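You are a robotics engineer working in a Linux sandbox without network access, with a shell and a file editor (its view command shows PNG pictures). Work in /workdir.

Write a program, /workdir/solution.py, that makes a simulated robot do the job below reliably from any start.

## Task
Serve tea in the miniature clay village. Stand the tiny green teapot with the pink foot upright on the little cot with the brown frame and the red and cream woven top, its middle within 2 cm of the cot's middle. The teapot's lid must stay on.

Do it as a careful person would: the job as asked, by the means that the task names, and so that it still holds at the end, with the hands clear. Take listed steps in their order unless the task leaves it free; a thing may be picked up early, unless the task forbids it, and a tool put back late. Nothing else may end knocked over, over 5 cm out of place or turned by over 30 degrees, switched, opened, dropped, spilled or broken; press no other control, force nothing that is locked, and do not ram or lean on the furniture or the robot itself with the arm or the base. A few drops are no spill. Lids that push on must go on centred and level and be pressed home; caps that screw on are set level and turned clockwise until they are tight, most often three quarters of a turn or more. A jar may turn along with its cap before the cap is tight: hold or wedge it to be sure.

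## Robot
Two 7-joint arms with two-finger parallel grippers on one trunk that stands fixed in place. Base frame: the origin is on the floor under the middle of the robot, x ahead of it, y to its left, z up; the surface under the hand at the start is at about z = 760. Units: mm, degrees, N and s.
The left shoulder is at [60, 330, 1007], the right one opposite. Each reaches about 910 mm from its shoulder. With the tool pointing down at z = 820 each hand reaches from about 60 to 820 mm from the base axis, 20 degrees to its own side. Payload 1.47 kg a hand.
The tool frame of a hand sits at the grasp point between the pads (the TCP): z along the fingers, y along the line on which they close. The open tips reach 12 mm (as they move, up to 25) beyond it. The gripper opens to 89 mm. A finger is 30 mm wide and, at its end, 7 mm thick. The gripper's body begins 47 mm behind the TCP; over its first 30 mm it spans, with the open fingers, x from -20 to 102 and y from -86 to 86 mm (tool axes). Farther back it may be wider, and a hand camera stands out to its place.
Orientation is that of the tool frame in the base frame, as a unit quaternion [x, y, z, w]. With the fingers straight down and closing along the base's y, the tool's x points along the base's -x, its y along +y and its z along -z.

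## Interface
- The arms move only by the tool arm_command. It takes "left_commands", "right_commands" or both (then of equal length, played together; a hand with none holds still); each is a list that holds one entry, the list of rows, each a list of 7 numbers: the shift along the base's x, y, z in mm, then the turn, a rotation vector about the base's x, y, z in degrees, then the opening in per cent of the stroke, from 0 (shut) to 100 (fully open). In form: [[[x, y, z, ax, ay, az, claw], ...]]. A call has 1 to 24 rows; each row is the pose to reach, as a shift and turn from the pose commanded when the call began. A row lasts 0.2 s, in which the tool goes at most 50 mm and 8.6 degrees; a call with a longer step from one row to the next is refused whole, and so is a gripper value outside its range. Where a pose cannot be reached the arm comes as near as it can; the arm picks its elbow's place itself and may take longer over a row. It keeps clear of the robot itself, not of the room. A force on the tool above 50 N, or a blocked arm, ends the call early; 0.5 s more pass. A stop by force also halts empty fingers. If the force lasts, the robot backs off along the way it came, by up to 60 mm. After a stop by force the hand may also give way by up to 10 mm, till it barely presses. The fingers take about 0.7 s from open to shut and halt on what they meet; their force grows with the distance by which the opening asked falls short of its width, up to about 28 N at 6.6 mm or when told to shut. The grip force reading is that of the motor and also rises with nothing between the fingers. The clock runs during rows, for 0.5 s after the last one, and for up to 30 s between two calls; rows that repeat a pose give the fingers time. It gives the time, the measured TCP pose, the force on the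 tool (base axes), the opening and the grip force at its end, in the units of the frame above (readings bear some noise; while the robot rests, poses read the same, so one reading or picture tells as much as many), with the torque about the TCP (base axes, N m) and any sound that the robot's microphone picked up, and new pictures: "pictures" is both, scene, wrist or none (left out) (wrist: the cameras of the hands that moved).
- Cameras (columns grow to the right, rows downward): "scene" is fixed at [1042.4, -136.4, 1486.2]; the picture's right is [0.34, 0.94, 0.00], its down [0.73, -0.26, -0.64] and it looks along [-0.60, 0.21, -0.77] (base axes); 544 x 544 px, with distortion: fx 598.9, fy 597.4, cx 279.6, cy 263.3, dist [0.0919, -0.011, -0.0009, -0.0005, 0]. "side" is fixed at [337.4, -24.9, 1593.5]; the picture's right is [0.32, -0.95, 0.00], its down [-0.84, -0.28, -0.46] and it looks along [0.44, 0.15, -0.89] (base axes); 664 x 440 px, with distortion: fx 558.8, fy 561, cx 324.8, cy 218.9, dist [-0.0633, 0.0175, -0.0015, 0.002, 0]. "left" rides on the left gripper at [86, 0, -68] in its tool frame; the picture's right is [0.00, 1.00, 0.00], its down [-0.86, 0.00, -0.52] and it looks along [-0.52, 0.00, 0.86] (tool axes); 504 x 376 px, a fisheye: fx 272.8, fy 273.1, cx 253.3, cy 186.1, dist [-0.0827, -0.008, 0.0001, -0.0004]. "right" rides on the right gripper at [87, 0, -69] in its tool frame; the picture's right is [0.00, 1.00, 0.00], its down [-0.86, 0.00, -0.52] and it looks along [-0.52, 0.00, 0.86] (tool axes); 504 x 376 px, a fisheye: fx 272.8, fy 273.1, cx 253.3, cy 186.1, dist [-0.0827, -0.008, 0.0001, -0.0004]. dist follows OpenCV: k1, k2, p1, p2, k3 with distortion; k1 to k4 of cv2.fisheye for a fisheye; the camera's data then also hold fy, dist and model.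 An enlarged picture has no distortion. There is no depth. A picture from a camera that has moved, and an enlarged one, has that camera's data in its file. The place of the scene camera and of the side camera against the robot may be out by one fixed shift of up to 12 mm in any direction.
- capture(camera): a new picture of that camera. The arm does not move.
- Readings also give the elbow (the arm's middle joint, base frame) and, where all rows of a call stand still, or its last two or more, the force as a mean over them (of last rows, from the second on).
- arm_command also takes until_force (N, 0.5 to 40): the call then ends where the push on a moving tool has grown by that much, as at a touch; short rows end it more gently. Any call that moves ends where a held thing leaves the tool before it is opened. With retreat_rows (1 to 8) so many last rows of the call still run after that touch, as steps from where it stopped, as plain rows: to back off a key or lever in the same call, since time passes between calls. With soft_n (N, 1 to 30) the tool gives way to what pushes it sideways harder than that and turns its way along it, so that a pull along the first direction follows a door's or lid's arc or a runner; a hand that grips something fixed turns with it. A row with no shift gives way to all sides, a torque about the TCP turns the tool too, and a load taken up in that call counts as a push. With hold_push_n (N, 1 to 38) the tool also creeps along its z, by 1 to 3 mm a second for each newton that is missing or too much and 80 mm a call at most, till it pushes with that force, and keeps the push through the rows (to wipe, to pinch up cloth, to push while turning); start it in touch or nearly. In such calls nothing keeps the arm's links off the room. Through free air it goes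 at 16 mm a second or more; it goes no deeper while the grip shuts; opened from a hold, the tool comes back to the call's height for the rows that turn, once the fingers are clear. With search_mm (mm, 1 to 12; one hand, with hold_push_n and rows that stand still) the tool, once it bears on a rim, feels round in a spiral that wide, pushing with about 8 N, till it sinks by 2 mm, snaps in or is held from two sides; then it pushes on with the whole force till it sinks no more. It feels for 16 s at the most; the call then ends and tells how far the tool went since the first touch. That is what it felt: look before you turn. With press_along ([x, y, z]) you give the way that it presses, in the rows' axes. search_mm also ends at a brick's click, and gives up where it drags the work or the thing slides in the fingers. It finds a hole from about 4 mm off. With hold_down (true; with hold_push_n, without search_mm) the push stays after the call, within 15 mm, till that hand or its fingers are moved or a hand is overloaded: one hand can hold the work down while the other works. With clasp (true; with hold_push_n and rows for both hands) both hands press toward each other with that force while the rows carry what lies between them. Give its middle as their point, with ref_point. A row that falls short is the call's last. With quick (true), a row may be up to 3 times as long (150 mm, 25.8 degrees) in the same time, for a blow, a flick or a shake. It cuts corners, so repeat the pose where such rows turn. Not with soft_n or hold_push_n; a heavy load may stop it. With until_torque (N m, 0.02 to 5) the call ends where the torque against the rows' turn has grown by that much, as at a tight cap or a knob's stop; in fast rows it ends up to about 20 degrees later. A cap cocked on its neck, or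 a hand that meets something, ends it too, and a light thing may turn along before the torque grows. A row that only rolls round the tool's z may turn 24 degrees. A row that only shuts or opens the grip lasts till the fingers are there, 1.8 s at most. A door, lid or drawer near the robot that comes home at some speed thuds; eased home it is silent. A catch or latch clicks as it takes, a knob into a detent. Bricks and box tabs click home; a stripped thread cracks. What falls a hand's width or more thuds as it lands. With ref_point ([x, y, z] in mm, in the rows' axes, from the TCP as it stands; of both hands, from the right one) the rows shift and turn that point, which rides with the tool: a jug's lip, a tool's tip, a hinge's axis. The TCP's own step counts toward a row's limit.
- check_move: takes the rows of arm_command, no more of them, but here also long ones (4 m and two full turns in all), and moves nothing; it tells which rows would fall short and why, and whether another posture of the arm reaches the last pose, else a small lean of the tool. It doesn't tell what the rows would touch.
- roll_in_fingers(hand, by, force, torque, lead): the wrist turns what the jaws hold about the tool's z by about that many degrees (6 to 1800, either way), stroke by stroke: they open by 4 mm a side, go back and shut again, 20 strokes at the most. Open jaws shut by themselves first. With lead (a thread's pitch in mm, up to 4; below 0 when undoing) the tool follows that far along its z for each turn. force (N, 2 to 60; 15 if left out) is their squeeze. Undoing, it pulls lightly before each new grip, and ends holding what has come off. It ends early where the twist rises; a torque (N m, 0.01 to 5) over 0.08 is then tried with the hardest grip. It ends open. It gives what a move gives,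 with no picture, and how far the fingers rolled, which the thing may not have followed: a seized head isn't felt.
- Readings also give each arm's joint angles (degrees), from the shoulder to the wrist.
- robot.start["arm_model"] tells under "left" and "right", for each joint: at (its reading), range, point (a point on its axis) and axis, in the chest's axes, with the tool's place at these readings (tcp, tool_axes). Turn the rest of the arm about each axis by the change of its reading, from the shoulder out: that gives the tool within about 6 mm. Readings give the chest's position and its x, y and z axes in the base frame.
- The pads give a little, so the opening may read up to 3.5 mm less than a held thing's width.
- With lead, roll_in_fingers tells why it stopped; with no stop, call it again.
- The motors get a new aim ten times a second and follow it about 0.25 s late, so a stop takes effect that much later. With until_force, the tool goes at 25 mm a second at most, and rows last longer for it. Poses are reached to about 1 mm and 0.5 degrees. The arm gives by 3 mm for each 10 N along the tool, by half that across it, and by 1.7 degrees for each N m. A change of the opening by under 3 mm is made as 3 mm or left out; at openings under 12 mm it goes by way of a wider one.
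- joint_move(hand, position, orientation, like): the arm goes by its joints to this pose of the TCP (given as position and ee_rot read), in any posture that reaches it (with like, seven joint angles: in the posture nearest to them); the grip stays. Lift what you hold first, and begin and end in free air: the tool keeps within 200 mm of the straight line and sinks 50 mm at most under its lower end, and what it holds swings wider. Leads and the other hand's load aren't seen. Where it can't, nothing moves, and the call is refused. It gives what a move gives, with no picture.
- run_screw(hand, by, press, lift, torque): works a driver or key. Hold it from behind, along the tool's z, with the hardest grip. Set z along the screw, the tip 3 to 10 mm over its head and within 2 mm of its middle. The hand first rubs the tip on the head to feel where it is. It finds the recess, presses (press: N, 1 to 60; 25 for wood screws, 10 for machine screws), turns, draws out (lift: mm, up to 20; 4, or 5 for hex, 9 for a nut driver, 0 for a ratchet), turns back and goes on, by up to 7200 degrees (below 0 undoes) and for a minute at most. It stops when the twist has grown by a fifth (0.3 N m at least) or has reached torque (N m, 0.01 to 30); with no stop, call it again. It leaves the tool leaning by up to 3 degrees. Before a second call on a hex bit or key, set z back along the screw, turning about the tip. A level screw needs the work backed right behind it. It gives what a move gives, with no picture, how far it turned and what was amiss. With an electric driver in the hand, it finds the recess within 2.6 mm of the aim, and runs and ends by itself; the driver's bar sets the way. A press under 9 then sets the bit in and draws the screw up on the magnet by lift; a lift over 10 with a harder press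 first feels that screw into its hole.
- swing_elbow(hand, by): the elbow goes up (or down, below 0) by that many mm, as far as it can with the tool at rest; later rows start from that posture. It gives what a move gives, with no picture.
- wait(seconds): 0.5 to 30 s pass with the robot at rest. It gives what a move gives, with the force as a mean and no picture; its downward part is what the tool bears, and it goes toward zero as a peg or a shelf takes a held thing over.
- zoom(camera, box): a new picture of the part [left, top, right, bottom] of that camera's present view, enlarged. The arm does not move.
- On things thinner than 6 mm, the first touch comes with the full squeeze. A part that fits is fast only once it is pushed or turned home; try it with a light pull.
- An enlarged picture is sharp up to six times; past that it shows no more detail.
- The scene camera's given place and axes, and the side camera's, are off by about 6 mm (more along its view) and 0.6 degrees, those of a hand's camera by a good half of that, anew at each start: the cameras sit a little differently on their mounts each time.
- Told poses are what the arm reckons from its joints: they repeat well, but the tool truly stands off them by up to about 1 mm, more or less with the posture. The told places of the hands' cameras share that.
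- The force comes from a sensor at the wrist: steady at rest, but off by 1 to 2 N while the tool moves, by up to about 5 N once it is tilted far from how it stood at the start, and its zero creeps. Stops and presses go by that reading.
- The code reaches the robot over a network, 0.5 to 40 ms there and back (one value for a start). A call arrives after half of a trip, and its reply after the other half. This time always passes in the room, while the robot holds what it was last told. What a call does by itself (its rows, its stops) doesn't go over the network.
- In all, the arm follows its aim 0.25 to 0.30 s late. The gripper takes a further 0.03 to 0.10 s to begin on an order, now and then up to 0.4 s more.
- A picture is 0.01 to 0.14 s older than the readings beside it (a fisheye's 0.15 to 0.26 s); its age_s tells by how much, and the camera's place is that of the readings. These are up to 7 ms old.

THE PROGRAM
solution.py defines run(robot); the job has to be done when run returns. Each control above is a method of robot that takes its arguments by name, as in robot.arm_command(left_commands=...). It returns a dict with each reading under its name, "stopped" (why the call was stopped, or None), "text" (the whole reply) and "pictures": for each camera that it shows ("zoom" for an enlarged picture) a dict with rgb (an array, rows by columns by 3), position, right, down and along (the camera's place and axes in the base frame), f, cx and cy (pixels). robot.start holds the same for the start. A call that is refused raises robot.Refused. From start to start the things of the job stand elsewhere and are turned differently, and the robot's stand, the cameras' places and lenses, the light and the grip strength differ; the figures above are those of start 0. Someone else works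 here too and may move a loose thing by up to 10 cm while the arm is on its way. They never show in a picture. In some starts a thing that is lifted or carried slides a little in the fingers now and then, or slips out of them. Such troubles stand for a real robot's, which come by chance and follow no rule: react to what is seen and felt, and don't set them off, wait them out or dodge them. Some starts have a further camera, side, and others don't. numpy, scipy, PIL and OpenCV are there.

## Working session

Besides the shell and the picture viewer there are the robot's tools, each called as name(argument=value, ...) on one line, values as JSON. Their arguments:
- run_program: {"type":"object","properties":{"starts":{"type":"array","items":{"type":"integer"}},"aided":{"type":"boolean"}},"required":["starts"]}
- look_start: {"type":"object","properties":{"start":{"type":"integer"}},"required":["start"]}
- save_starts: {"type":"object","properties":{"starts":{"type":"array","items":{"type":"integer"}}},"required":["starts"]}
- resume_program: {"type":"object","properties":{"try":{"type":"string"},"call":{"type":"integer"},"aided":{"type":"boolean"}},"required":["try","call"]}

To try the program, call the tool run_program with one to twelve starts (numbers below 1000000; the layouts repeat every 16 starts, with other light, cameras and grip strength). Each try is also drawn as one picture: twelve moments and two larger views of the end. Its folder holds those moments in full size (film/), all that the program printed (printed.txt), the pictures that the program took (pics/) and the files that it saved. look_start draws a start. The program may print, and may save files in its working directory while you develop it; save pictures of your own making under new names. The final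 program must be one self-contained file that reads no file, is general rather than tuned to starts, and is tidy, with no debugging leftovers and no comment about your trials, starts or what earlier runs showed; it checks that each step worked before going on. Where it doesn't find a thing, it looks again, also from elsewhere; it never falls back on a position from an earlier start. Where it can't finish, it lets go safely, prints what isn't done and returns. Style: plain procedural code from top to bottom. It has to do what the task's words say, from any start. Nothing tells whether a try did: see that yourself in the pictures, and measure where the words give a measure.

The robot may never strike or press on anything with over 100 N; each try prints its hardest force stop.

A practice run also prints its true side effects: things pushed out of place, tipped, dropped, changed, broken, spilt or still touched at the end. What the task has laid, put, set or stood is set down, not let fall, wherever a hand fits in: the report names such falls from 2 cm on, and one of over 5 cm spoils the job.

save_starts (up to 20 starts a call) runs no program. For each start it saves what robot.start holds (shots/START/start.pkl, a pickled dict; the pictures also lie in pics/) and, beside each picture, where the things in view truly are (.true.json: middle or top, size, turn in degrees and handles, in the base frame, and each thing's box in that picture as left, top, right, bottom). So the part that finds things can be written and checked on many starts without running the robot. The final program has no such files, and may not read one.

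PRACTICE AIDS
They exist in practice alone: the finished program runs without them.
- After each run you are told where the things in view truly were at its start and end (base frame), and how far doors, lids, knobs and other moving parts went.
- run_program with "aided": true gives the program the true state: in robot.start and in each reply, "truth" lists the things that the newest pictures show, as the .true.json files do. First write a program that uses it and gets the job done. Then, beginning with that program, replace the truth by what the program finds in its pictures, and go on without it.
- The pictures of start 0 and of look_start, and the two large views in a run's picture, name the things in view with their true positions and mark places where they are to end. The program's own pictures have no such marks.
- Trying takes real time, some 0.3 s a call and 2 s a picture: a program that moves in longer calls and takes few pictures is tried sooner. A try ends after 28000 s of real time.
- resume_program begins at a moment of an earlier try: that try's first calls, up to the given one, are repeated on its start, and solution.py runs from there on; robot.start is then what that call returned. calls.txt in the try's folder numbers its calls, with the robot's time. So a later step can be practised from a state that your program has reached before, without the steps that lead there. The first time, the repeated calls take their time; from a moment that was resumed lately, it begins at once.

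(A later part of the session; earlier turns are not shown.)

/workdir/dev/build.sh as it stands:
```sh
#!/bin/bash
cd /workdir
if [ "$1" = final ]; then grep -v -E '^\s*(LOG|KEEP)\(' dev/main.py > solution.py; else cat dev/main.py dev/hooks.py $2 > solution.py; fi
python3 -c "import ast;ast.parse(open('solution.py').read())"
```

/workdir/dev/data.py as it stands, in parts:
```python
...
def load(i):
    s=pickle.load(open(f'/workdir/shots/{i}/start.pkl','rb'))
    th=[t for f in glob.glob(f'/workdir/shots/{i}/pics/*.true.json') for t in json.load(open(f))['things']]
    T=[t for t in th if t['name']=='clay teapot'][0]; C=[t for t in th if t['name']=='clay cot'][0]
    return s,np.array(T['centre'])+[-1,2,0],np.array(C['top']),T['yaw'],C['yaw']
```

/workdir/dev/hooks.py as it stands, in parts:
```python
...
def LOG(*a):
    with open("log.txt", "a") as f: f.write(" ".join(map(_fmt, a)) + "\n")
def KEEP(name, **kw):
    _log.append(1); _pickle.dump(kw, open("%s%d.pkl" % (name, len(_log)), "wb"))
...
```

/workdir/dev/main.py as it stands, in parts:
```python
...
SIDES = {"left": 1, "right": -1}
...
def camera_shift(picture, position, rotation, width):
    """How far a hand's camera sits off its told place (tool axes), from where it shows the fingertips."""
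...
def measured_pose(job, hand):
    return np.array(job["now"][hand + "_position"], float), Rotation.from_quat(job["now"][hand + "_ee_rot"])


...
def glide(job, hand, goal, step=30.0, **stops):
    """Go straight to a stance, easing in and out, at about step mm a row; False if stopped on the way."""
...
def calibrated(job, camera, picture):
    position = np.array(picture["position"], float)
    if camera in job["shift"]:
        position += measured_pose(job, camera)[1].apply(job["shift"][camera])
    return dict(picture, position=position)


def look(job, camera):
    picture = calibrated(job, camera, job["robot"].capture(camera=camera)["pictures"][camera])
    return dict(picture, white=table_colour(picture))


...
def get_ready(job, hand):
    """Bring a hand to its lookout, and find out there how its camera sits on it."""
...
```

View /workdir/runs/010_start0/film.png

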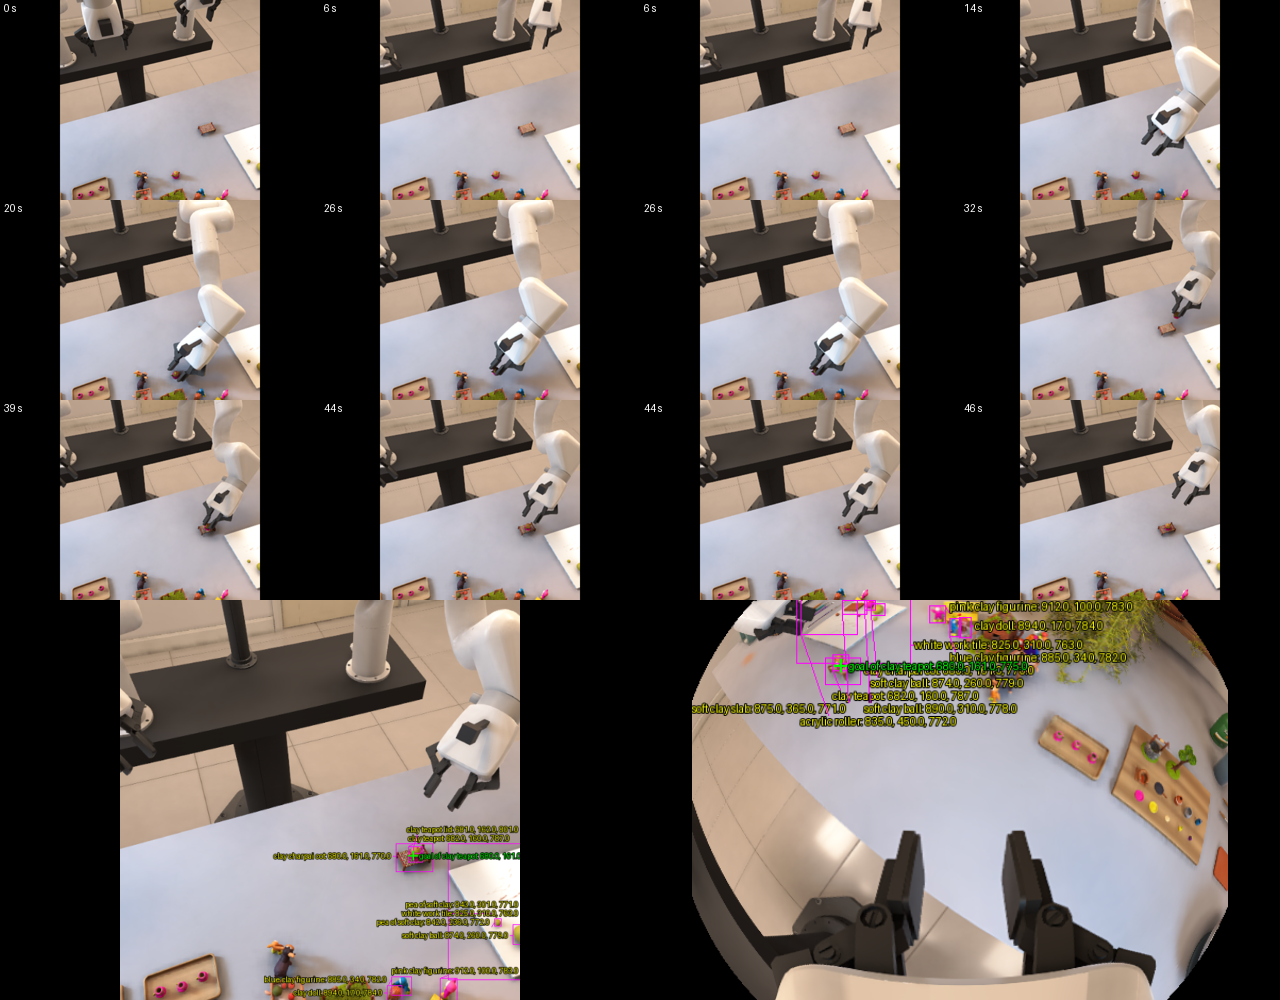

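run_program(starts=[1,2,3,4,5,6,7,8,9,10,11,12])

```text
start 1: the program ran to its end; ended at 49 s after 39 calls; force stops 0; side effects: none; picture: runs/011_start1/film.png
truly, at the start (base frame, mm): clay teapot middle [804.0, -18.0, 771.0], turned -86.0 degrees; clay cot top [680.0, -107.0, 775.0], turned -90.0 degrees; clay charpai cot middle [680.0, -107.0, 770.0], turned -90.0 degrees; clay teacup with pressed-on saucer middle [762.0, -254.0, 769.0], turned -78.0 degrees; clay teacup with pressed-on saucer middle [765.0, -286.0, 769.0], turned -128.0 degrees; clay teacup with pressed-on saucer middle [762.0, -318.0, 770.0], turned -70.0 degrees; small wooden tray middle [765.0, -285.0, 764.0], turned -90.0 degrees; orange clay figurine middle [762.0, -133.0, 779.0], turned -90.0 degrees; clay plate middle [757.0, -418.0, 769.0], turned -90.0 degrees; clay ox middle [789.0, -127.0, 787.0], turned -90.0 degrees; clay plate middle [757.0, -452.0, 769.0], turned -90.0 degrees; clay cooking stove middle [793.0, -412.0, 774.0], turned -82.0 degrees; clay watermelon middle [834.0, -148.0, 804.0], turned -90.0 degrees; clay watermelon half middle [830.0, -136.0, 800.0], turned -90.0 degrees; clay watermelon half middle [833.0, -126.0, 800.0], turned -90.0 degrees
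truly, at the end (base frame, mm): clay teapot middle [681.0, -108.0, 787.0], turned -88.0 degrees; clay cot top [680.0, -107.0, 775.0], turned -90.0 degrees; clay teapot lid middle [681.0, -106.0, 801.0], turned -88.0 degrees; clay charpai cot middle [680.0, -107.0, 770.0], turned -90.0 degrees; orange clay figurine middle [762.0, -133.0, 779.0], turned -90.0 degrees; clay ox middle [789.0, -127.0, 787.0], turned -90.0 degrees; clay watermelon half middle [833.0, -126.0, 800.0], turned -90.0 degrees; clay watermelon half middle [830.0, -136.0, 800.0], turned -90.0 degrees; clay watermelon middle [834.0, -148.0, 804.0], turned -90.0 degrees; clay strawberry middle [848.0, -129.0, 801.0], turned -90.0 degrees; clay fruit cart middle [846.0, -139.0, 780.0], turned -90.0 degrees; clay orange middle [859.0, -128.0, 803.0], turned -90.0 degrees; clay apple middle [855.0, -137.0, 802.0], turned -90.0 degrees; clay teacup with pressed-on saucer middle [762.0, -254.0, 769.0], turned -78.0 degrees; clay balloon seller figurine middle [894.0, -138.0, 807.0], turned -90.0 degrees; blue clay figurine middle [885.0, 34.0, 782.0], turned -90.0 degrees
truly, parts that move: clay house door turns from 0 (shut) to 100 (open) degrees: 38 at the start, 38 to 38 on the way, 38 at the end
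The teapot stands on the cot with its lid on.

start 2: the program ran to its end; ended at 50 s after 39 calls; force stops 0; side effects: none; picture: runs/011_start2/film.png
truly, at the start (base frame, mm): clay teapot middle [804.0, -68.0, 771.0], turned -86.0 degrees; clay cot top [680.0, -90.0, 775.0], turned -90.0 degrees; clay charpai cot middle [680.0, -90.0, 770.0], turned -90.0 degrees; orange clay figurine middle [762.0, -183.0, 779.0], turned -90.0 degrees; white work tile middle [825.0, 260.0, 763.0], turned -90.0 degrees; pea of soft clay middle [842.0, 186.0, 772.0]; clay ox middle [789.0, -177.0, 787.0], turned -90.0 degrees; clay teacup with pressed-on saucer middle [762.0, -304.0, 769.0], turned -78.0 degrees; pea of soft clay middle [843.0, 251.0, 771.0]; pea of soft clay middle [829.0, 334.0, 772.0]; clay teacup with pressed-on saucer middle [765.0, -336.0, 769.0], turned -128.0 degrees
truly, at the end (base frame, mm): clay teapot middle [679.0, -91.0, 787.0], turned -99.0 degrees; clay cot top [680.0, -90.0, 775.0], turned -90.0 degrees; clay teapot lid middle [680.0, -89.0, 801.0], turned -96.0 degrees; clay charpai cot middle [680.0, -90.0, 770.0], turned -90.0 degrees; orange clay figurine middle [762.0, -183.0, 779.0], turned -90.0 degrees; clay ox middle [789.0, -177.0, 787.0], turned -90.0 degrees; clay watermelon half middle [833.0, -176.0, 800.0], turned -90.0 degrees; clay watermelon half middle [830.0, -186.0, 800.0], turned -90.0 degrees; blue clay figurine middle [885.0, -16.0, 782.0], turned -90.0 degrees; clay strawberry middle [848.0, -179.0, 801.0], turned -90.0 degrees; clay watermelon middle [834.0, -198.0, 804.0], turned -90.0 degrees; clay doll middle [893.0, -33.0, 784.0], turned -90.0 degrees; clay fruit cart middle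 [846.0, -189.0, 780.0], turned -90.0 degrees; clay orange middle [859.0, -178.0, 803.0], turned -90.0 degrees; clay house door middle [900.0, -103.0, 773.0], turned to 38.0 degrees (shut 0.0, open 100.0); pink clay figurine middle [912.0, 50.0, 783.0], turned -90.0 degrees
truly, parts that move: clay house door turns from 0 (shut) to 100 (open) degrees: 38 at the start, 38 to 38 on the way, 38 at the end
The teapot stands on the cot with its lid on.

start 3: the program ran to its end; ended at 51 s after 39 calls; force stops 0; side effects: none; picture: runs/011_start3/film.png
truly, at the start (base frame, mm): clay teapot middle [804.0, 32.0, 771.0], turned -86.0 degrees; clay cot top [680.0, 24.0, 775.0], turned -90.0 degrees; clay charpai cot middle [680.0, 24.0, 770.0], turned -90.0 degrees; orange clay figurine middle [762.0, -83.0, 779.0], turned -90.0 degrees; clay teacup with pressed-on saucer middle [762.0, -204.0, 769.0], turned -78.0 degrees; clay teacup with pressed-on saucer middle [765.0, -236.0, 769.0], turned -128.0 degrees; small wooden tray middle [765.0, -235.0, 764.0], turned -90.0 degrees; clay teacup with pressed-on saucer middle [762.0, -268.0, 770.0], turned -70.0 degrees; pea of soft clay middle [842.0, 286.0, 772.0]; clay teapot lid middle [803.0, 34.0, 786.0], turned -86.0 degrees; clay ox middle [789.0, -77.0, 787.0], turned -90.0 degrees; white work tile middle [825.0, 360.0, 763.0], turned -90.0 degrees
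truly, at the end (base frame, mm): clay teapot middle [681.0, 23.0, 787.0], turned -91.0 degrees; clay cot top [680.0, 24.0, 775.0], turned -90.0 degrees; clay teapot lid middle [681.0, 25.0, 801.0], turned -91.0 degrees; clay charpai cot middle [680.0, 24.0, 770.0], turned -90.0 degrees; orange clay figurine middle [762.0, -83.0, 779.0], turned -90.0 degrees; clay ox middle [789.0, -77.0, 787.0], turned -90.0 degrees; clay watermelon half middle [833.0, -76.0, 800.0], turned -90.0 degrees; blue clay figurine middle [885.0, 84.0, 782.0], turned -90.0 degrees; clay watermelon half middle [830.0, -86.0, 800.0], turned -90.0 degrees; clay doll middle [894.0, 67.0, 784.0], turned -90.0 degrees; clay strawberry middle [848.0, -79.0, 801.0], turned -90.0 degrees; clay watermelon middle [834.0, -98.0, 804.0], turned -90.0 degrees; clay fruit cart middle [846.0, -89.0, 780.0], turned -90.0 degrees; clay orange middle [859.0, -78.0, 803.0], turned -90.0 degrees; clay apple middle [855.0, -87.0, 802.0], turned -90.0 degrees; clay house door middle [900.0, -3.0, 773.0], turned to 38.0 degrees (shut 0.0, open 100.0)
truly, parts that move: clay house door turns from 0 (shut) to 100 (open) degrees: 38 at the start, 38 to 38 on the way, 38 at the end
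The teapot stands on the cot with its lid on.

start 4: the program ran to its end; ended at 47 s after 39 calls; force stops 0; side effects: none; picture: runs/011_start4/film.png
truly, at the start (base frame, mm): clay teapot middle [804.0, -18.0, 771.0], turned -86.0 degrees; clay cot top [680.0, -7.0, 775.0], turned -90.0 degrees; clay charpai cot middle [680.0, -7.0, 770.0], turned -90.0 degrees; orange clay figurine middle [762.0, -133.0, 779.0], turned -90.0 degrees; clay teacup with pressed-on saucer middle [762.0, -254.0, 769.0], turned -78.0 degrees; pea of soft clay middle [842.0, 236.0, 772.0]; white work tile middle [825.0, 310.0, 763.0], turned -90.0 degrees; clay teacup with pressed-on saucer middle [765.0, -286.0, 769.0], turned -128.0 degrees; small wooden tray middle [765.0, -285.0, 764.0], turned -90.0 degrees; clay teacup with pressed-on saucer middle [762.0, -318.0, 770.0], turned -70.0 degrees; clay teapot lid middle [803.0, -16.0, 786.0], turned -86.0 degrees; pea of soft clay middle [843.0, 301.0, 771.0]; clay ox middle [789.0, -127.0, 787.0], turned -90.0 degrees
truly, at the end (base frame, mm): clay teapot middle [681.0, -9.0, 787.0], turned -90.0 degrees; clay cot top [680.0, -7.0, 775.0], turned -90.0 degrees; clay teapot lid middle [681.0, -6.0, 801.0], turned -90.0 degrees; clay charpai cot middle [680.0, -7.0, 770.0], turned -90.0 degrees; orange clay figurine middle [762.0, -133.0, 779.0], turned -90.0 degrees; clay ox middle [789.0, -127.0, 787.0], turned -90.0 degrees; blue clay figurine middle [885.0, 34.0, 782.0], turned -90.0 degrees; clay doll middle [894.0, 17.0, 784.0], turned -90.0 degrees; clay watermelon half middle [833.0, -126.0, 800.0], turned -90.0 degrees; clay watermelon half middle [830.0, -136.0, 800.0], turned -90.0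 degrees; clay strawberry middle [848.0, -129.0, 801.0], turned -90.0 degrees; clay watermelon middle [834.0, -148.0, 804.0], turned -90.0 degrees; pink clay figurine middle [912.0, 100.0, 783.0], turned -90.0 degrees; clay fruit cart middle [846.0, -139.0, 780.0], turned -90.0 degrees; clay orange middle [859.0, -128.0, 803.0], turned -90.0 degrees; clay apple middle [855.0, -137.0, 802.0], turned -90.0 degrees
truly, parts that move: clay house door turns from 0 (shut) to 100 (open) degrees: 38 at the start, 38 to 38 on the way, 38 at the end
The teapot stands on the cot with its lid on.

start 5: the program ran to its end; ended at 49 s after 39 calls; force stops 0; side effects: none; picture: runs/011_start5/film.png
truly, at the start (base frame, mm): clay teapot middle [804.0, -18.0, 771.0], turned -86.0 degrees; clay cot top [680.0, 20.0, 775.0], turned -90.0 degrees; clay charpai cot middle [680.0, 20.0, 770.0], turned -90.0 degrees; pea of soft clay middle [842.0, 236.0, 772.0]; white work tile middle [825.0, 310.0, 763.0], turned -90.0 degrees; clay teapot lid middle [803.0, -16.0, 786.0], turned -86.0 degrees; soft clay ball middle [874.0, 260.0, 779.0]; soft clay ball middle [890.0, 310.0, 778.0]; blue clay figurine middle [885.0, 34.0, 782.0], turned -90.0 degrees; pink clay figurine middle [912.0, 100.0, 783.0], turned -90.0 degrees; soft clay slab middle [875.0, 365.0, 771.0]; clay doll middle [894.0, 17.0, 784.0], turned -90.0 degrees; orange clay figurine middle [762.0, -133.0, 779.0], turned -90.0 degrees; acrylic roller middle [835.0, 450.0, 772.0], turned 0.0 degrees; clay ox middle [789.0, -127.0, 787.0], turned -90.0 degrees; clay rose middle [931.0, 67.0, 776.0], turned -90.0 degrees
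truly, at the end (base frame, mm): clay teapot middle [679.0, 20.0, 787.0], turned -96.0 degrees; clay cot top [680.0, 20.0, 775.0], turned -90.0 degrees; clay teapot lid middle [680.0, 21.0, 801.0], turned -92.0 degrees; clay charpai cot middle [680.0, 20.0, 770.0], turned -90.0 degrees; blue clay figurine middle [885.0, 34.0, 782.0], turned -90.0 degrees; orange clay figurine middle [762.0, -133.0, 779.0], turned -90.0 degrees; clay ox middle [789.0, -127.0, 787.0], turned -90.0 degrees; clay doll middle [894.0, 17.0, 784.0], turned -90.0 degrees; pea of soft clay middle [842.0, 236.0, 772.0]; pink clay figurine middle [912.0, 100.0, 783.0], turned -90.0 degrees; clay watermelon half middle [833.0, -126.0, 800.0], turned -90.0 degrees; clay watermelon half middle [830.0, -136.0, 800.0], turned -90.0 degrees; clay strawberry middle [848.0, -129.0, 801.0], turned -90.0 degrees; clay watermelon middle [834.0, -148.0, 804.0], turned -90.0 degrees; clay fruit cart middle [846.0, -139.0, 780.0], turned -90.0 degrees; clay orange middle [859.0, -128.0, 803.0], turned -90.0 degrees
truly, parts that move: clay house door turns from 0 (shut) to 100 (open) degrees: 38 at the start, 38 to 38 on the way, 38 at the end
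The teapot stands on the cot with its lid on.

start 6: the program ran to its end; ended at 56 s after 40 calls; force stops 0; side effects: none; picture: runs/011_start6/film.png
truly, at the start (base frame, mm): clay teapot middle [804.0, 32.0, 771.0], turned -86.0 degrees; clay cot top [680.0, 294.0, 775.0], turned -90.0 degrees; orange clay figurine middle [762.0, -83.0, 779.0], turned -90.0 degrees; clay charpai cot middle [680.0, 294.0, 770.0], turned -90.0 degrees; clay ox middle [789.0, -77.0, 787.0], turned -90.0 degrees; clay teacup with pressed-on saucer middle [762.0, -204.0, 769.0], turned -78.0 degrees; clay teacup with pressed-on saucer middle [765.0, -236.0, 769.0], turned -128.0 degrees; small wooden tray middle [765.0, -235.0, 764.0], turned -90.0 degrees; clay teacup with pressed-on saucer middle [762.0, -268.0, 770.0], turned -70.0 degrees; clay watermelon half middle [830.0, -86.0, 800.0], turned -90.0 degrees; clay watermelon half middle [833.0, -76.0, 800.0], turned -90.0 degrees; clay watermelon middle [834.0, -98.0, 804.0], turned -90.0 degrees; clay teapot lid middle [803.0, 34.0, 786.0], turned -86.0 degrees; clay strawberry middle [848.0, -79.0, 801.0], turned -90.0 degrees; clay fruit cart middle [846.0, -89.0, 780.0], turned -90.0 degrees; clay apple middle [855.0, -87.0, 802.0], turned -90.0 degrees
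truly, at the end (base frame, mm): clay teapot middle [681.0, 292.0, 787.0], turned -68.0 degrees; clay cot top [680.0, 294.0, 775.0], turned -90.0 degrees; clay teapot lid middle [680.0, 294.0, 801.0], turned -68.0 degrees; clay charpai cot middle [680.0, 294.0, 770.0], turned -90.0 degrees; white work tile middle [825.0, 360.0, 763.0], turned -90.0 degrees; pea of soft clay middle [843.0, 351.0, 771.0]; pea of soft clay middle [842.0, 286.0, 772.0]; pea of soft clay middle [829.0, 434.0, 772.0]; soft clay ball middle [874.0, 310.0, 779.0]; soft clay ball middle [890.0, 360.0, 778.0]; soft clay slab middle [875.0, 415.0, 771.0]; acrylic roller middle [835.0, 500.0, 772.0], turned 0.0 degrees; large ball stylus middle [821.0, 552.0, 764.0], turned -2.0 degrees; small ball stylus middle [827.0, 579.0, 764.0], turned 0.0 degrees; pink clay figurine middle [912.0, 150.0, 783.0], turned -90.0 degrees; sanding block middle [715.0, 660.0, 771.0], turned -78.0 degrees
truly, parts that move: clay house door turns from 0 (shut) to 100 (open) degrees: 38 at the start, 38 to 38 on the way, 38 at the end
The teapot stands on the cot with its lid on.

start 7: the program ran to its end; ended at 53 s after 40 calls; force stops 0; side effects: none; picture: runs/011_start7/film.png
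truly, at the start (base frame, mm): clay teapot middle [804.0, -18.0, 771.0], turned -86.0 degrees; clay cot top [492.0, 50.0, 775.0], turned -90.0 degrees; clay charpai cot middle [492.0, 50.0, 770.0], turned -90.0 degrees; orange clay figurine middle [762.0, -133.0, 779.0], turned -90.0 degrees
truly, at the end (base frame, mm): clay teapot middle [492.0, 50.0, 787.0], turned -88.0 degrees; clay cot top [492.0, 50.0, 775.0], turned -90.0 degrees; clay teapot lid middle [492.0, 53.0, 801.0], turned -88.0 degrees; clay charpai cot middle [492.0, 50.0, 770.0], turned -90.0 degrees; clay teacup with pressed-on saucer middle [762.0, -254.0, 769.0], turned -78.0 degrees; clay teacup with pressed-on saucer middle [762.0, -318.0, 770.0], turned -70.0 degrees; clay teacup with pressed-on saucer middle [765.0, -286.0, 769.0], turned -128.0 degrees; small wooden tray middle [765.0, -285.0, 764.0], turned -90.0 degrees; orange clay figurine middle [762.0, -133.0, 779.0], turned -90.0 degrees; clay plate middle [757.0, -418.0, 769.0], turned -90.0 degrees; clay ox middle [789.0, -127.0, 787.0], turned -90.0 degrees; clay plate middle [757.0, -452.0, 769.0], turned -90.0 degrees; pea of soft clay middle [842.0, 236.0, 772.0]; clay cooking stove middle [793.0, -412.0, 774.0], turned -82.0 degrees; clay watermelon middle [834.0, -148.0, 804.0], turned -90.0 degrees; clay flatbread middle [759.0, -490.0, 769.0], turned -90.0 degrees
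truly, parts that move: clay house door turns from 0 (shut) to 100 (open) degrees: 38 at the start, 38 to 38 on the way, 38 at the end
The teapot stands on the cot with its lid on.

start 8: the program ran to its end; ended at 52 s after 40 calls; force stops 0; side effects: none; picture: runs/011_start8/film.png
truly, at the start (base frame, mm): clay teapot middle [804.0, 32.0, 771.0], turned -86.0 degrees; clay cot top [680.0, 284.0, 775.0], turned -90.0 degrees; orange clay figurine middle [762.0, -83.0, 779.0], turned -90.0 degrees; clay charpai cot middle [680.0, 284.0, 770.0], turned -90.0 degrees; clay ox middle [789.0, -77.0, 787.0], turned -90.0 degrees; clay teacup with pressed-on saucer middle [762.0, -204.0, 769.0], turned -78.0 degrees; clay teacup with pressed-on saucer middle [765.0, -236.0, 769.0], turned -128.0 degrees; small wooden tray middle [765.0, -235.0, 764.0], turned -90.0 degrees; clay watermelon half middle [830.0, -86.0, 800.0], turned -90.0 degrees; clay teacup with pressed-on saucer middle [762.0, -268.0, 770.0], turned -70.0 degrees; clay watermelon half middle [833.0, -76.0, 800.0], turned -90.0 degrees; clay teapot lid middle [803.0, 34.0, 786.0], turned -86.0 degrees; clay watermelon middle [834.0, -98.0, 804.0], turned -90.0 degrees; clay strawberry middle [848.0, -79.0, 801.0], turned -90.0 degrees; clay fruit cart middle [846.0, -89.0, 780.0], turned -90.0 degrees; clay apple middle [855.0, -87.0, 802.0], turned -90.0 degrees
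truly, at the end (base frame, mm): clay teapot middle [681.0, 283.0, 787.0], turned -69.0 degrees; clay cot top [680.0, 284.0, 775.0], turned -90.0 degrees; clay teapot lid middle [680.0, 285.0, 801.0], turned -69.0 degrees; clay charpai cot middle [680.0, 284.0, 770.0], turned -90.0 degrees; white work tile middle [825.0, 360.0, 763.0], turned -90.0 degrees; pea of soft clay middle [843.0, 351.0, 771.0]; pea of soft clay middle [842.0, 286.0, 772.0]; pea of soft clay middle [829.0, 434.0, 772.0]; soft clay ball middle [874.0, 310.0, 779.0]; soft clay ball middle [890.0, 360.0, 778.0]; soft clay slab middle [875.0, 415.0, 771.0]; acrylic roller middle [835.0, 500.0, 772.0], turned 0.0 degrees; large ball stylus middle [821.0, 552.0, 764.0], turned -2.0 degrees; pink clay figurine middle [912.0, 150.0, 783.0], turned -90.0 degrees; small ball stylus middle [827.0, 579.0, 764.0], turned 0.0 degrees; blue clay figurine middle [885.0, 84.0, 782.0], turned -90.0 degrees
truly, parts that move: clay house door turns from 0 (shut) to 100 (open) degrees: 38 at the start, 38 to 38 on the way, 38 at the end
The teapot stands on the cot with its lid on.

start 9: the program ran to its end; ended at 49 s after 39 calls; force stops 0; side effects: none; picture: runs/011_start9/film.png
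truly, at the start (base frame, mm): clay teapot middle [754.0, -18.0, 771.0], turned -86.0 degrees; clay cot top [630.0, -115.0, 775.0], turned -90.0 degrees; clay charpai cot middle [630.0, -115.0, 770.0], turned -90.0 degrees; orange clay figurine middle [712.0, -133.0, 779.0], turned -90.0 degrees; clay teacup with pressed-on saucer middle [712.0, -254.0, 769.0], turned -78.0 degrees; pea of soft clay middle [792.0, 236.0, 772.0]; clay teapot lid middle [753.0, -16.0, 786.0], turned -86.0 degrees; clay teacup with pressed-on saucer middle [715.0, -286.0, 769.0], turned -128.0 degrees; small wooden tray middle [715.0, -285.0, 764.0], turned -90.0 degrees; white work tile middle [775.0, 310.0, 763.0], turned -90.0 degrees; clay teacup with pressed-on saucer middle [712.0, -318.0, 770.0], turned -70.0 degrees; clay ox middle [739.0, -127.0, 787.0], turned -90.0 degrees
truly, at the end (base frame, mm): clay teapot middle [630.0, -114.0, 787.0], turned -91.0 degrees; clay cot top [630.0, -115.0, 775.0], turned -90.0 degrees; clay teapot lid middle [630.0, -112.0, 801.0], turned -92.0 degrees; clay charpai cot middle [630.0, -115.0, 770.0], turned -90.0 degrees; orange clay figurine middle [712.0, -133.0, 779.0], turned -90.0 degrees; clay ox middle [739.0, -127.0, 787.0], turned -90.0 degrees; clay watermelon half middle [783.0, -126.0, 800.0], turned -90.0 degrees; clay watermelon half middle [780.0, -136.0, 800.0], turned -90.0 degrees; clay watermelon middle [784.0, -148.0, 804.0], turned -90.0 degrees; clay strawberry middle [798.0, -129.0, 801.0], turned -90.0 degrees; clay fruit cart middle [796.0, -139.0, 780.0], turned -90.0 degrees; clay apple middle [805.0, -137.0, 802.0], turned -90.0 degrees; clay orange middle [809.0, -128.0, 803.0], turned -90.0 degrees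; clay teacup with pressed-on saucer middle [712.0, -254.0, 769.0], turned -78.0 degrees; clay balloon seller figurine middle [844.0, -138.0, 807.0], turned -90.0 degrees; blue clay figurine middle [835.0, 34.0, 782.0], turned -90.0 degrees
truly, parts that move: clay house door turns from 0 (shut) to 100 (open) degrees: 38 at the start, 38 to 38 on the way, 38 at the end
The teapot stands on the cot with its lid on.

start 10: the program ran to its end; ended at 51 s after 39 calls; force stops 0; side effects: none; picture: runs/011_start10/film.png
truly, at the start (base frame, mm): clay teapot middle [854.0, -68.0, 771.0], turned -86.0 degrees; clay cot top [730.0, 143.0, 775.0], turned -90.0 degrees; clay charpai cot middle [730.0, 143.0, 770.0], turned -90.0 degrees
truly, at the end (base frame, mm): clay teapot middle [731.0, 139.0, 787.0], turned -85.0 degrees; clay cot top [730.0, 143.0, 775.0], turned -90.0 degrees; clay teapot lid middle [730.0, 142.0, 801.0], turned -84.0 degrees; clay charpai cot middle [730.0, 143.0, 770.0], turned -90.0 degrees; pea of soft clay middle [892.0, 186.0, 772.0]; blue clay figurine middle [935.0, -16.0, 782.0], turned -90.0 degrees; soft clay ball middle [924.0, 210.0, 779.0]; white work tile middle [875.0, 260.0, 763.0], turned -90.0 degrees; pea of soft clay middle [893.0, 251.0, 771.0]; pink clay figurine middle [962.0, 50.0, 783.0], turned -90.0 degrees; clay doll middle [943.0, -33.0, 784.0], turned -90.0 degrees; clay rose middle [981.0, 17.0, 776.0], turned -90.0 degrees; soft clay ball middle [940.0, 260.0, 778.0]; orange clay figurine middle [812.0, -183.0, 779.0], turned -90.0 degrees; clay ox middle [839.0, -177.0, 787.0], turned -90.0 degrees; yellow clay bench middle [993.0, 9.0, 783.0], turned -90.0 degrees
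truly, parts that move: clay house door turns from 0 (shut) to 100 (open) degrees: 38 at the start, 38 to 38 on the way, 38 at the end
The teapot stands on the cot with its lid on.

start 11: the program ran to its end; ended at 50 s after 40 calls; force stops 0; side effects: none; picture: runs/011_start11/film.png
truly, at the start (base frame, mm): clay teapot middle [804.0, 32.0, 771.0], turned -86.0 degrees; clay cot top [572.0, 100.0, 775.0], turned -90.0 degrees; clay charpai cot middle [572.0, 100.0, 770.0], turned -90.0 degrees; clay teapot lid middle [803.0, 34.0, 786.0], turned -86.0 degrees; white work tile middle [825.0, 360.0, 763.0], turned -90.0 degrees; orange clay figurine middle [762.0, -83.0, 779.0], turned -90.0 degrees
truly, at the end (base frame, mm): clay teapot middle [573.0, 100.0, 787.0], turned -89.0 degrees; clay cot top [572.0, 100.0, 775.0], turned -90.0 degrees; clay teapot lid middle [573.0, 102.0, 801.0], turned -89.0 degrees; clay charpai cot middle [572.0, 100.0, 770.0], turned -90.0 degrees; orange clay figurine middle [762.0, -83.0, 779.0], turned -90.0 degrees; pea of soft clay middle [842.0, 286.0, 772.0]; clay ox middle [789.0, -77.0, 787.0], turned -90.0 degrees; blue clay figurine middle [885.0, 84.0, 782.0], turned -90.0 degrees; clay teacup with pressed-on saucer middle [762.0, -268.0, 770.0], turned -70.0 degrees; clay teacup with pressed-on saucer middle [765.0, -236.0, 769.0], turned -128.0 degrees; clay teacup with pressed-on saucer middle [762.0, -204.0, 769.0], turned -78.0 degrees; clay doll middle [894.0, 67.0, 784.0], turned -90.0 degrees; small wooden tray middle [765.0, -235.0, 764.0], turned -90.0 degrees; white work tile middle [825.0, 360.0, 763.0], turned -90.0 degrees; clay watermelon half middle [833.0,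 -76.0, 800.0], turned -90.0 degrees; clay plate middle [757.0, -368.0, 769.0], turned -90.0 degrees
truly, parts that move: clay house door turns from 0 (shut) to 100 (open) degrees: 38 at the start, 38 to 38 on the way, 38 at the end
The teapot stands on the cot with its lid on.

start 12: the program ran to its end; ended at 47 s after 39 calls; force stops 0; side effects: none; picture: runs/011_start12/film.png
truly, at the start (base frame, mm): clay teapot middle [754.0, -68.0, 771.0], turned -86.0 degrees; clay cot top [630.0, 82.0, 775.0], turned -90.0 degrees; clay charpai cot middle [630.0, 82.0, 770.0], turned -90.0 degrees; white work tile middle [775.0, 260.0, 763.0], turned -90.0 degrees; pea of soft clay middle [792.0, 186.0, 772.0]; pea of soft clay middle [779.0, 334.0, 772.0]; soft clay ball middle [824.0, 211.0, 779.0]; orange clay figurine middle [712.0, -183.0, 779.0], turned -90.0 degrees; soft clay ball middle [840.0, 260.0, 778.0]; acrylic roller middle [785.0, 400.0, 772.0], turned 0.0 degrees; soft clay slab middle [825.0, 315.0, 771.0]; clay ox middle [739.0, -177.0, 787.0], turned -90.0 degrees; clay teacup with pressed-on saucer middle [712.0, -304.0, 769.0], turned -78.0 degrees; clay teapot lid middle [753.0, -66.0, 786.0], turned -86.0 degrees; large ball stylus middle [771.0, 452.0, 764.0], turned -2.0 degrees; clay teacup with pressed-on saucer middle [715.0, -336.0, 769.0], turned -128.0 degrees
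truly, at the end (base frame, mm): clay teapot middle [630.0, 81.0, 787.0], turned -92.0 degrees; clay cot top [630.0, 82.0, 775.0], turned -90.0 degrees; clay teapot lid middle [630.0, 83.0, 801.0], turned -92.0 degrees; clay charpai cot middle [630.0, 82.0, 770.0], turned -90.0 degrees; pea of soft clay middle [792.0, 186.0, 772.0]; white work tile middle [775.0, 260.0, 763.0], turned -90.0 degrees; pea of soft clay middle [793.0, 251.0, 771.0]; soft clay ball middle [824.0, 211.0, 779.0]; pink clay figurine middle [862.0, 50.0, 783.0], turned -90.0 degrees; soft clay ball middle [840.0, 260.0, 778.0]; blue clay figurine middle [835.0, -16.0, 782.0], turned -90.0 degrees; pea of soft clay middle [779.0, 334.0, 772.0]; clay doll middle [843.0, -33.0, 784.0], turned -90.0 degrees; soft clay slab middle [825.0, 315.0, 771.0]; clay rose middle [881.0, 17.0, 776.0], turned -90.0 degrees; orange clay figurine middle [712.0, -183.0, 779.0], turned -90.0 degrees
truly, parts that move: clay house door turns from 0 (shut) to 100 (open) degrees: 38 at the start, 38 to 38 on the way, 38 at the end
The teapot stands on the cot with its lid on.
```

```bash
cd /workdir && for i in 1 2 3 4 5 6 7 8 9 10 11 12; do echo "== $i"; grep -E '^(shift|plan|carry|held|served)|False|REFUSED' runs/011_start$i/log.txt | tr '\n' ';'; echo; done
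```

```text
== 1
shift [-1.9,-0.9,7.9] 0.20;shift [-0.6,-1.2,1.7] 0.00;plan 32.75 left -70.01 48 94.54 19.52;carry 76.00;held 0.91 [0.4,0.4,0.0] 343.14 0.00;served 1.45;
== 2
shift [-2.2,-1.1,2.7] 0.00;shift [-4.1,2.2,3.2] 0.00;plan 33.50 left -63.90 48 94.54 20.42;carry 76.00;held 0.89 [-0.0,-0.4,0.0] 336.43 0.00;served 0.81;
== 3
shift [3.7,-3.3,-4.9] 0.20;shift [-3.8,2.9,3.0] -0.40;plan 33.35 left -66.67 48 94.54 37.79;carry 76.00;held 0.90 [-0.0,0.4,0.0] 339.27 0.00;served 1.71;
== 4
shift [-3.7,5.1,4.7] -0.20;shift [-2.2,-0.5,1.6] -0.20;plan 33.00 left -69.65 48 94.54 18.30;carry 76.00;held 0.92 [0.0,-0.4,0.0] 345.56 0.00;served 0.90;
== 5
shift [0.9,-1.1,-0.7] 0.00;shift [1.2,-2.2,-6.7] 0.20;plan 32.78 left -69.93 48 94.54 20.59;carry 76.00;held 0.90 [-0.4,-0.4,0.0] 333.06 0.00;served 1.68;
== 6
shift [-3.2,0.8,5.6] -0.20;shift [-3.0,-0.3,8.0] 0.00;plan 33.26 left -66.70 48 94.54 35.96;carry 76.00;held 0.90 [0.8,-0.4,0.0] 342.90 0.00;served 0.57;
== 7
shift [-5.4,-2.6,2.7] 0.00;shift [-3.2,-0.5,3.6] 0.00;plan 32.75 left -69.57 48 94.54 23.65;carry 76.00;held 0.90 [-0.4,0.8,0.0] 345.69 0.00;served 2.08;
== 8
shift [-1.0,-3.1,2.1] 0.40;shift [-0.1,-2.1,6.4] 0.00;plan 33.24 left -66.80 48 94.54 38.67;carry 76.00;held 0.92 [0.0,0.0,0.0] 339.93 0.00;served 1.67;
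== 9
shift [-1.1,-1.4,4.6] 0.00;shift [-5.4,2.9,6.1] 0.00;plan 32.58 left -71.40 48 94.54 66.12;carry 76.00;held 0.88 [-1.2,-0.4,0.0] 344.68 0.00;served 3.29;
== 10
shift [-0.1,-0.5,6.8] 0.40;shift [-1.1,-0.9,3.2] 0.90;plan 36.45 right 60.46 52 94.51 15.32;carry 76.00;held 0.92 [-0.4,-0.4,0.0] 202.13 0.00;served 2.09;
== 11
shift [-2.0,-1.1,5.1] 0.60;shift [-2.9,-2.3,5.1] 0.00;plan 33.06 left -66.62 48 94.54 41.47;carry 76.00;held 0.91 [0.0,0.0,0.0] 339.32 0.00;served 2.02;
== 12
shift [-1.7,1.6,5.0] 0.20;shift [-3.3,2.3,6.6] -0.40;plan 2.50 left -62.80 52 0.00 70.20;carry 16.00;held 0.90 [0.0,-0.8,0.0] 335.42 0.00;served 0.41;
```

```bash
cd /workdir && cat runs/011_start10/log.txt | cut -c1-150; cat runs/011_start10/printed.txt | head -20
```

```text
#1 joint_move left 2.10 [489.8,260.7,975.1,-34.8,51.9] w 88.80 F [-0.2, 0.1, -0.4]  
#2 arm_command left 3.70 [490.0,259.6,974.9,-34.8,51.9] w 37.70 F [0.1, 0.3, 0.1]  
#3 capture left 
shift [-0.1,-0.5,6.8] 0.40
#4 joint_move right 5.80 [490.4,-259.6,976.0,35.1,52.2] w 88.80 F [-0.4, -1.0, -0.7]  
#5 arm_command right 7.40 [490.8,-260.1,974.8,35.0,52.2] w 37.40 F [0.2, -0.9, -0.5]  
#6 capture right 
shift [-1.1,-0.9,3.2] 0.90
#7 capture left 
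#8 capture right 
#9 zoom left 
pot 0.98 [850.6,-66.0,760.0] 276.00 0.96 0.84 0.69 0.92 True
#10 zoom left 
cot 0.96 [728.4,141.4,760.0] 90.00 -0.04 0.33 1853 True
plan 36.45 right 60.46 52 94.51 15.32
#11 arm_command right 15.90 [825.7,-109.6,880.6,60.3,52.0] w 37.40 F [0.1, -1.5, -0.5]  
#12 capture right 
#13 zoom right 
pot 0.94 [854.4,-65.8,760.0] 273.00 0.88 0.87 0.77 0.90 True
#14 arm_command right 18.10 [846.0,-78.4,801.0,60.8,51.8] w 37.40 F [0.5, -1.3, -0.4]  
#15 capture right 
#16 zoom right 
pot 0.94 [854.3,-65.3,760.0] 273.00 0.86 0.88 0.88 0.93 True
#17 arm_command right 20.00 [854.7,-65.6,788.8,60.4,51.8] w 37.40 F [0.3, -1.4, -0.6]  
#18 capture right 
#19 zoom right 
pot 0.94 [854.4,-65.0,760.0] 273.00 0.87 0.89 0.93 0.93 True
#20 arm_command right 22.40 [854.5,-64.7,759.2,59.9,52.2] w 37.40 F [0.3, -1.5, -0.5]  
#21 capture right 
#22 zoom right 
pot 0.97 [854.4,-65.0,760.0] 273.00 0.95 0.91 0.92 0.92 True
#23 arm_command right 23.90 [854.6,-65.3,760.9,60.9,52.0] w 37.40 F [0.4, -1.2, -0.7]  
#24 arm_command right 26.00 [854.4,-65.3,760.6,60.9,52.1] w 18.10 F [0.2, -1.2, -0.7]  
carry 76.00
#25 arm_command right 30.60 [854.4,-65.3,862.7,60.9,52.1] w 18.10 F [0.4, -1.1, -0.6]  
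#26 arm_command right 34.60 [709.1,84.6,862.6,71.3,51.9] w 18.10 F [0.6, -1.7, -0.3]  
#27 arm_command right 37.10 [709.7,84.7,787.9,71.5,51.8] w 18.10 F [0.7, -1.4, -0.2]  
#28 capture right 
#29 zoom right 
cot 0.93 [731.5,143.1,760.0] 90.00 -0.05 0.32 2120 True
#30 arm_command right 39.80 [730.7,143.2,787.2,70.7,52.4] w 18.10 F [0.2, -1.7, -0.6]  
#31 capture right 
#32 zoom right 
held 0.92 [-0.4,-0.4,0.0] 202.13 0.00
cot 0.90 [731.8,143.9,760.0] 90.00 -0.04 0.32 562 True
#33 arm_command right 43.90 [731.2,142.8,775.6,70.7,52.4] w 18.10 F [0.2, -1.6, 0.1]  stopped in row 15 (right hand): the force on the tool changed by
#34 arm_command right 45.10 [731.3,142.8,775.6,70.7,52.4] w 18.10 F [0.4, -1.3, 0.3]  stopped in row 3 (right hand): the force on the tool changed by 
#35 arm_command right 47.10 [731.1,142.4,775.9,70.6,52.3] w 37.70 F [0.6, -1.6, -0.5]  
#36 arm_command right 49.20 [731.0,142.9,820.8,71.3,52.4] w 37.70 F [0.5, -1.3, -0.6]  
#37 arm_command right 51.00 [713.5,98.6,885.3,70.7,52.3] w 37.70 F [0.1, -1.6, -0.3]  
#38 capture right 
#39 zoom right 
pot 0.92 [731.4,141.6,775.3] 276.00 0.91 0.86 0.88 0.90 True
cot 0.93 [731.7,143.7,760.0] 90.00 -0.04 0.33 1289 True
served 2.09
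The teapot stands on the cot with its lid on.
```

```bash
cd /workdir && cat > dev/hm.py <<'E'
import sys,pickle,numpy as np,cv2
sys.path.insert(0,'dev')
src=open('dev/main.py').read()+"\ndef LOG(*a):pass\ndef KEEP(*a,**k):pass\n"
M={};exec(src,M)
def show(dirs,out,redo=False,pics=True):
    rows=[]
    for d in dirs:
        s=pickle.load(open(d,'rb'))
        h=s['heights']['carry']
        if redo: h=M['height_map'](list(s['pictures'].values()),[(M['TEAPOT'],s['teapot']),(M['COT'],s['cot'])])
        im=cv2.applyColorMap(np.clip(h*2.5,0,255).astype(np.uint8),cv2.COLORMAP_JET); im[h==0]=255
        for t,c in((s['teapot'],(0,160,0)),(s['cot'],(0,0,0))):
            cv2.circle(im,(int((t['spot'][1]+560)/3),int((t['spot'][0]-300)/3)),4,c,1)
        im=im[::-1,::-1]
        if pics:
            im=cv2.resize(im,(585,376),interpolation=cv2.INTER_NEAREST)
            rows.append(np.hstack([s['pictures']['left']['rgb'][...,::-1],s['pictures']['right']['rgb'][...,::-1],im]))
        else: rows.append(np.ascontiguousarray(im))
    if pics: cv2.imwrite(out,np.vstack(rows))
    else:
        while len(rows)%4: rows.append(rows[0]*0)
        cv2.imwrite(out,np.vstack([np.hstack(rows[i:i+4]) for i in range(0,len(rows),4)]))
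if __name__=='__main__':
    show(['runs/010_start0/survey1.pkl','runs/011_start1/survey1.pkl','runs/011_start10/survey1.pkl'],'hm.png')
E
python3 dev/hm.py
```

```text
(no output)
```

View /workdir/hm.png

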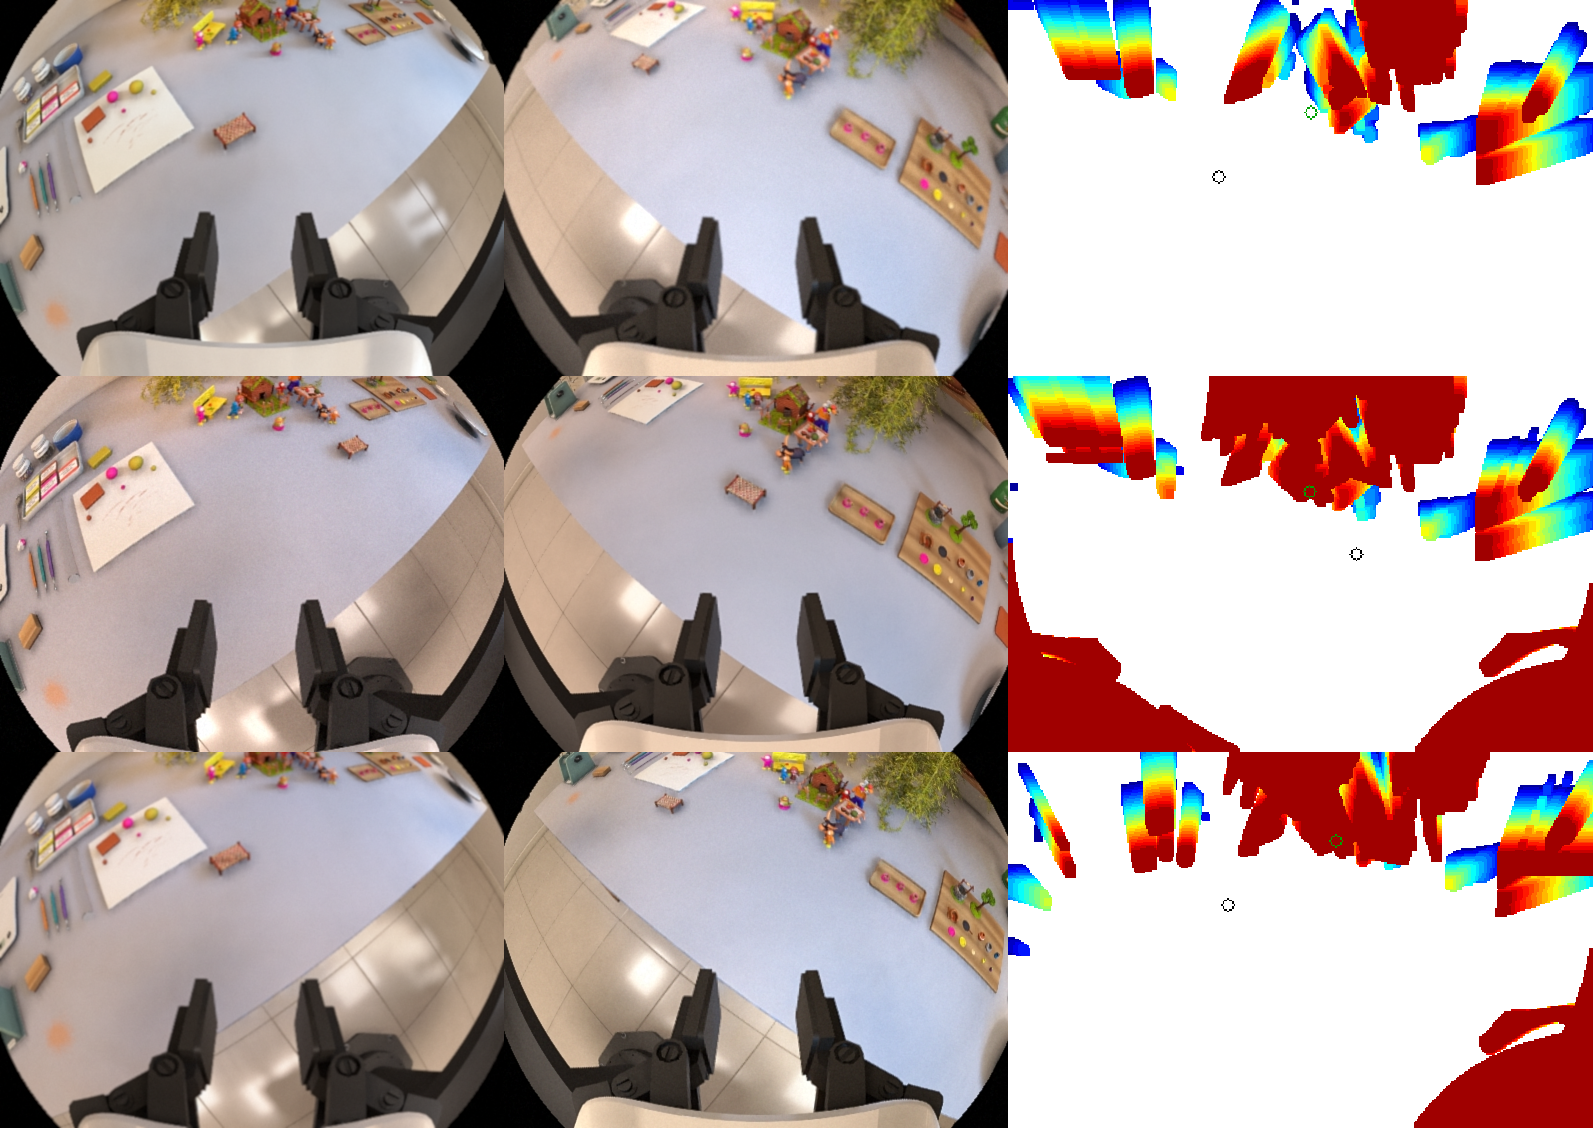

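```bash
cd /workdir && cat > dev/x_views.py <<'E'
def _run(robot):
    job = {"robot": robot, "now": robot.start, "claw": dict.fromkeys(SIDES, 100.0), "shift": {},
           "cameras": [name for name in ("left", "right", "scene", "side") if name in robot.start["pictures"]]}
    for hand in SIDES:
        get_ready(job, hand)
    views = {}
    for name, (x, y, z, heading, lean) in dict(A=(560, 230, 985, -35, 66), B=(720, 270, 950, -60, 60), C=(560, 150, 920, -15, 68), D=(700, 140, 970, -35, 45), E=(520, 260, 985, -35, 62)).items():
        for hand in SIDES:
            glide(job, hand, np.array([x, y * SIDES[hand], z, heading * SIDES[hand], lean], float))
        for hand in SIDES:
            views[name, hand] = look(job, hand)
            camera_shift(calibrated({"shift": {}}, hand, dict(views[name, hand], position=views[name, hand]["position"] - measured_pose(job, hand)[1].apply(job["shift"][hand]))), *measured_pose(job, hand), job["now"][hand + "_grip_width"])
    views["S", "scene"] = look(job, "scene")
    KEEP("views", views=views)
E
dev/build.sh dev dev/x_views.py
```

```text
(no output)
```

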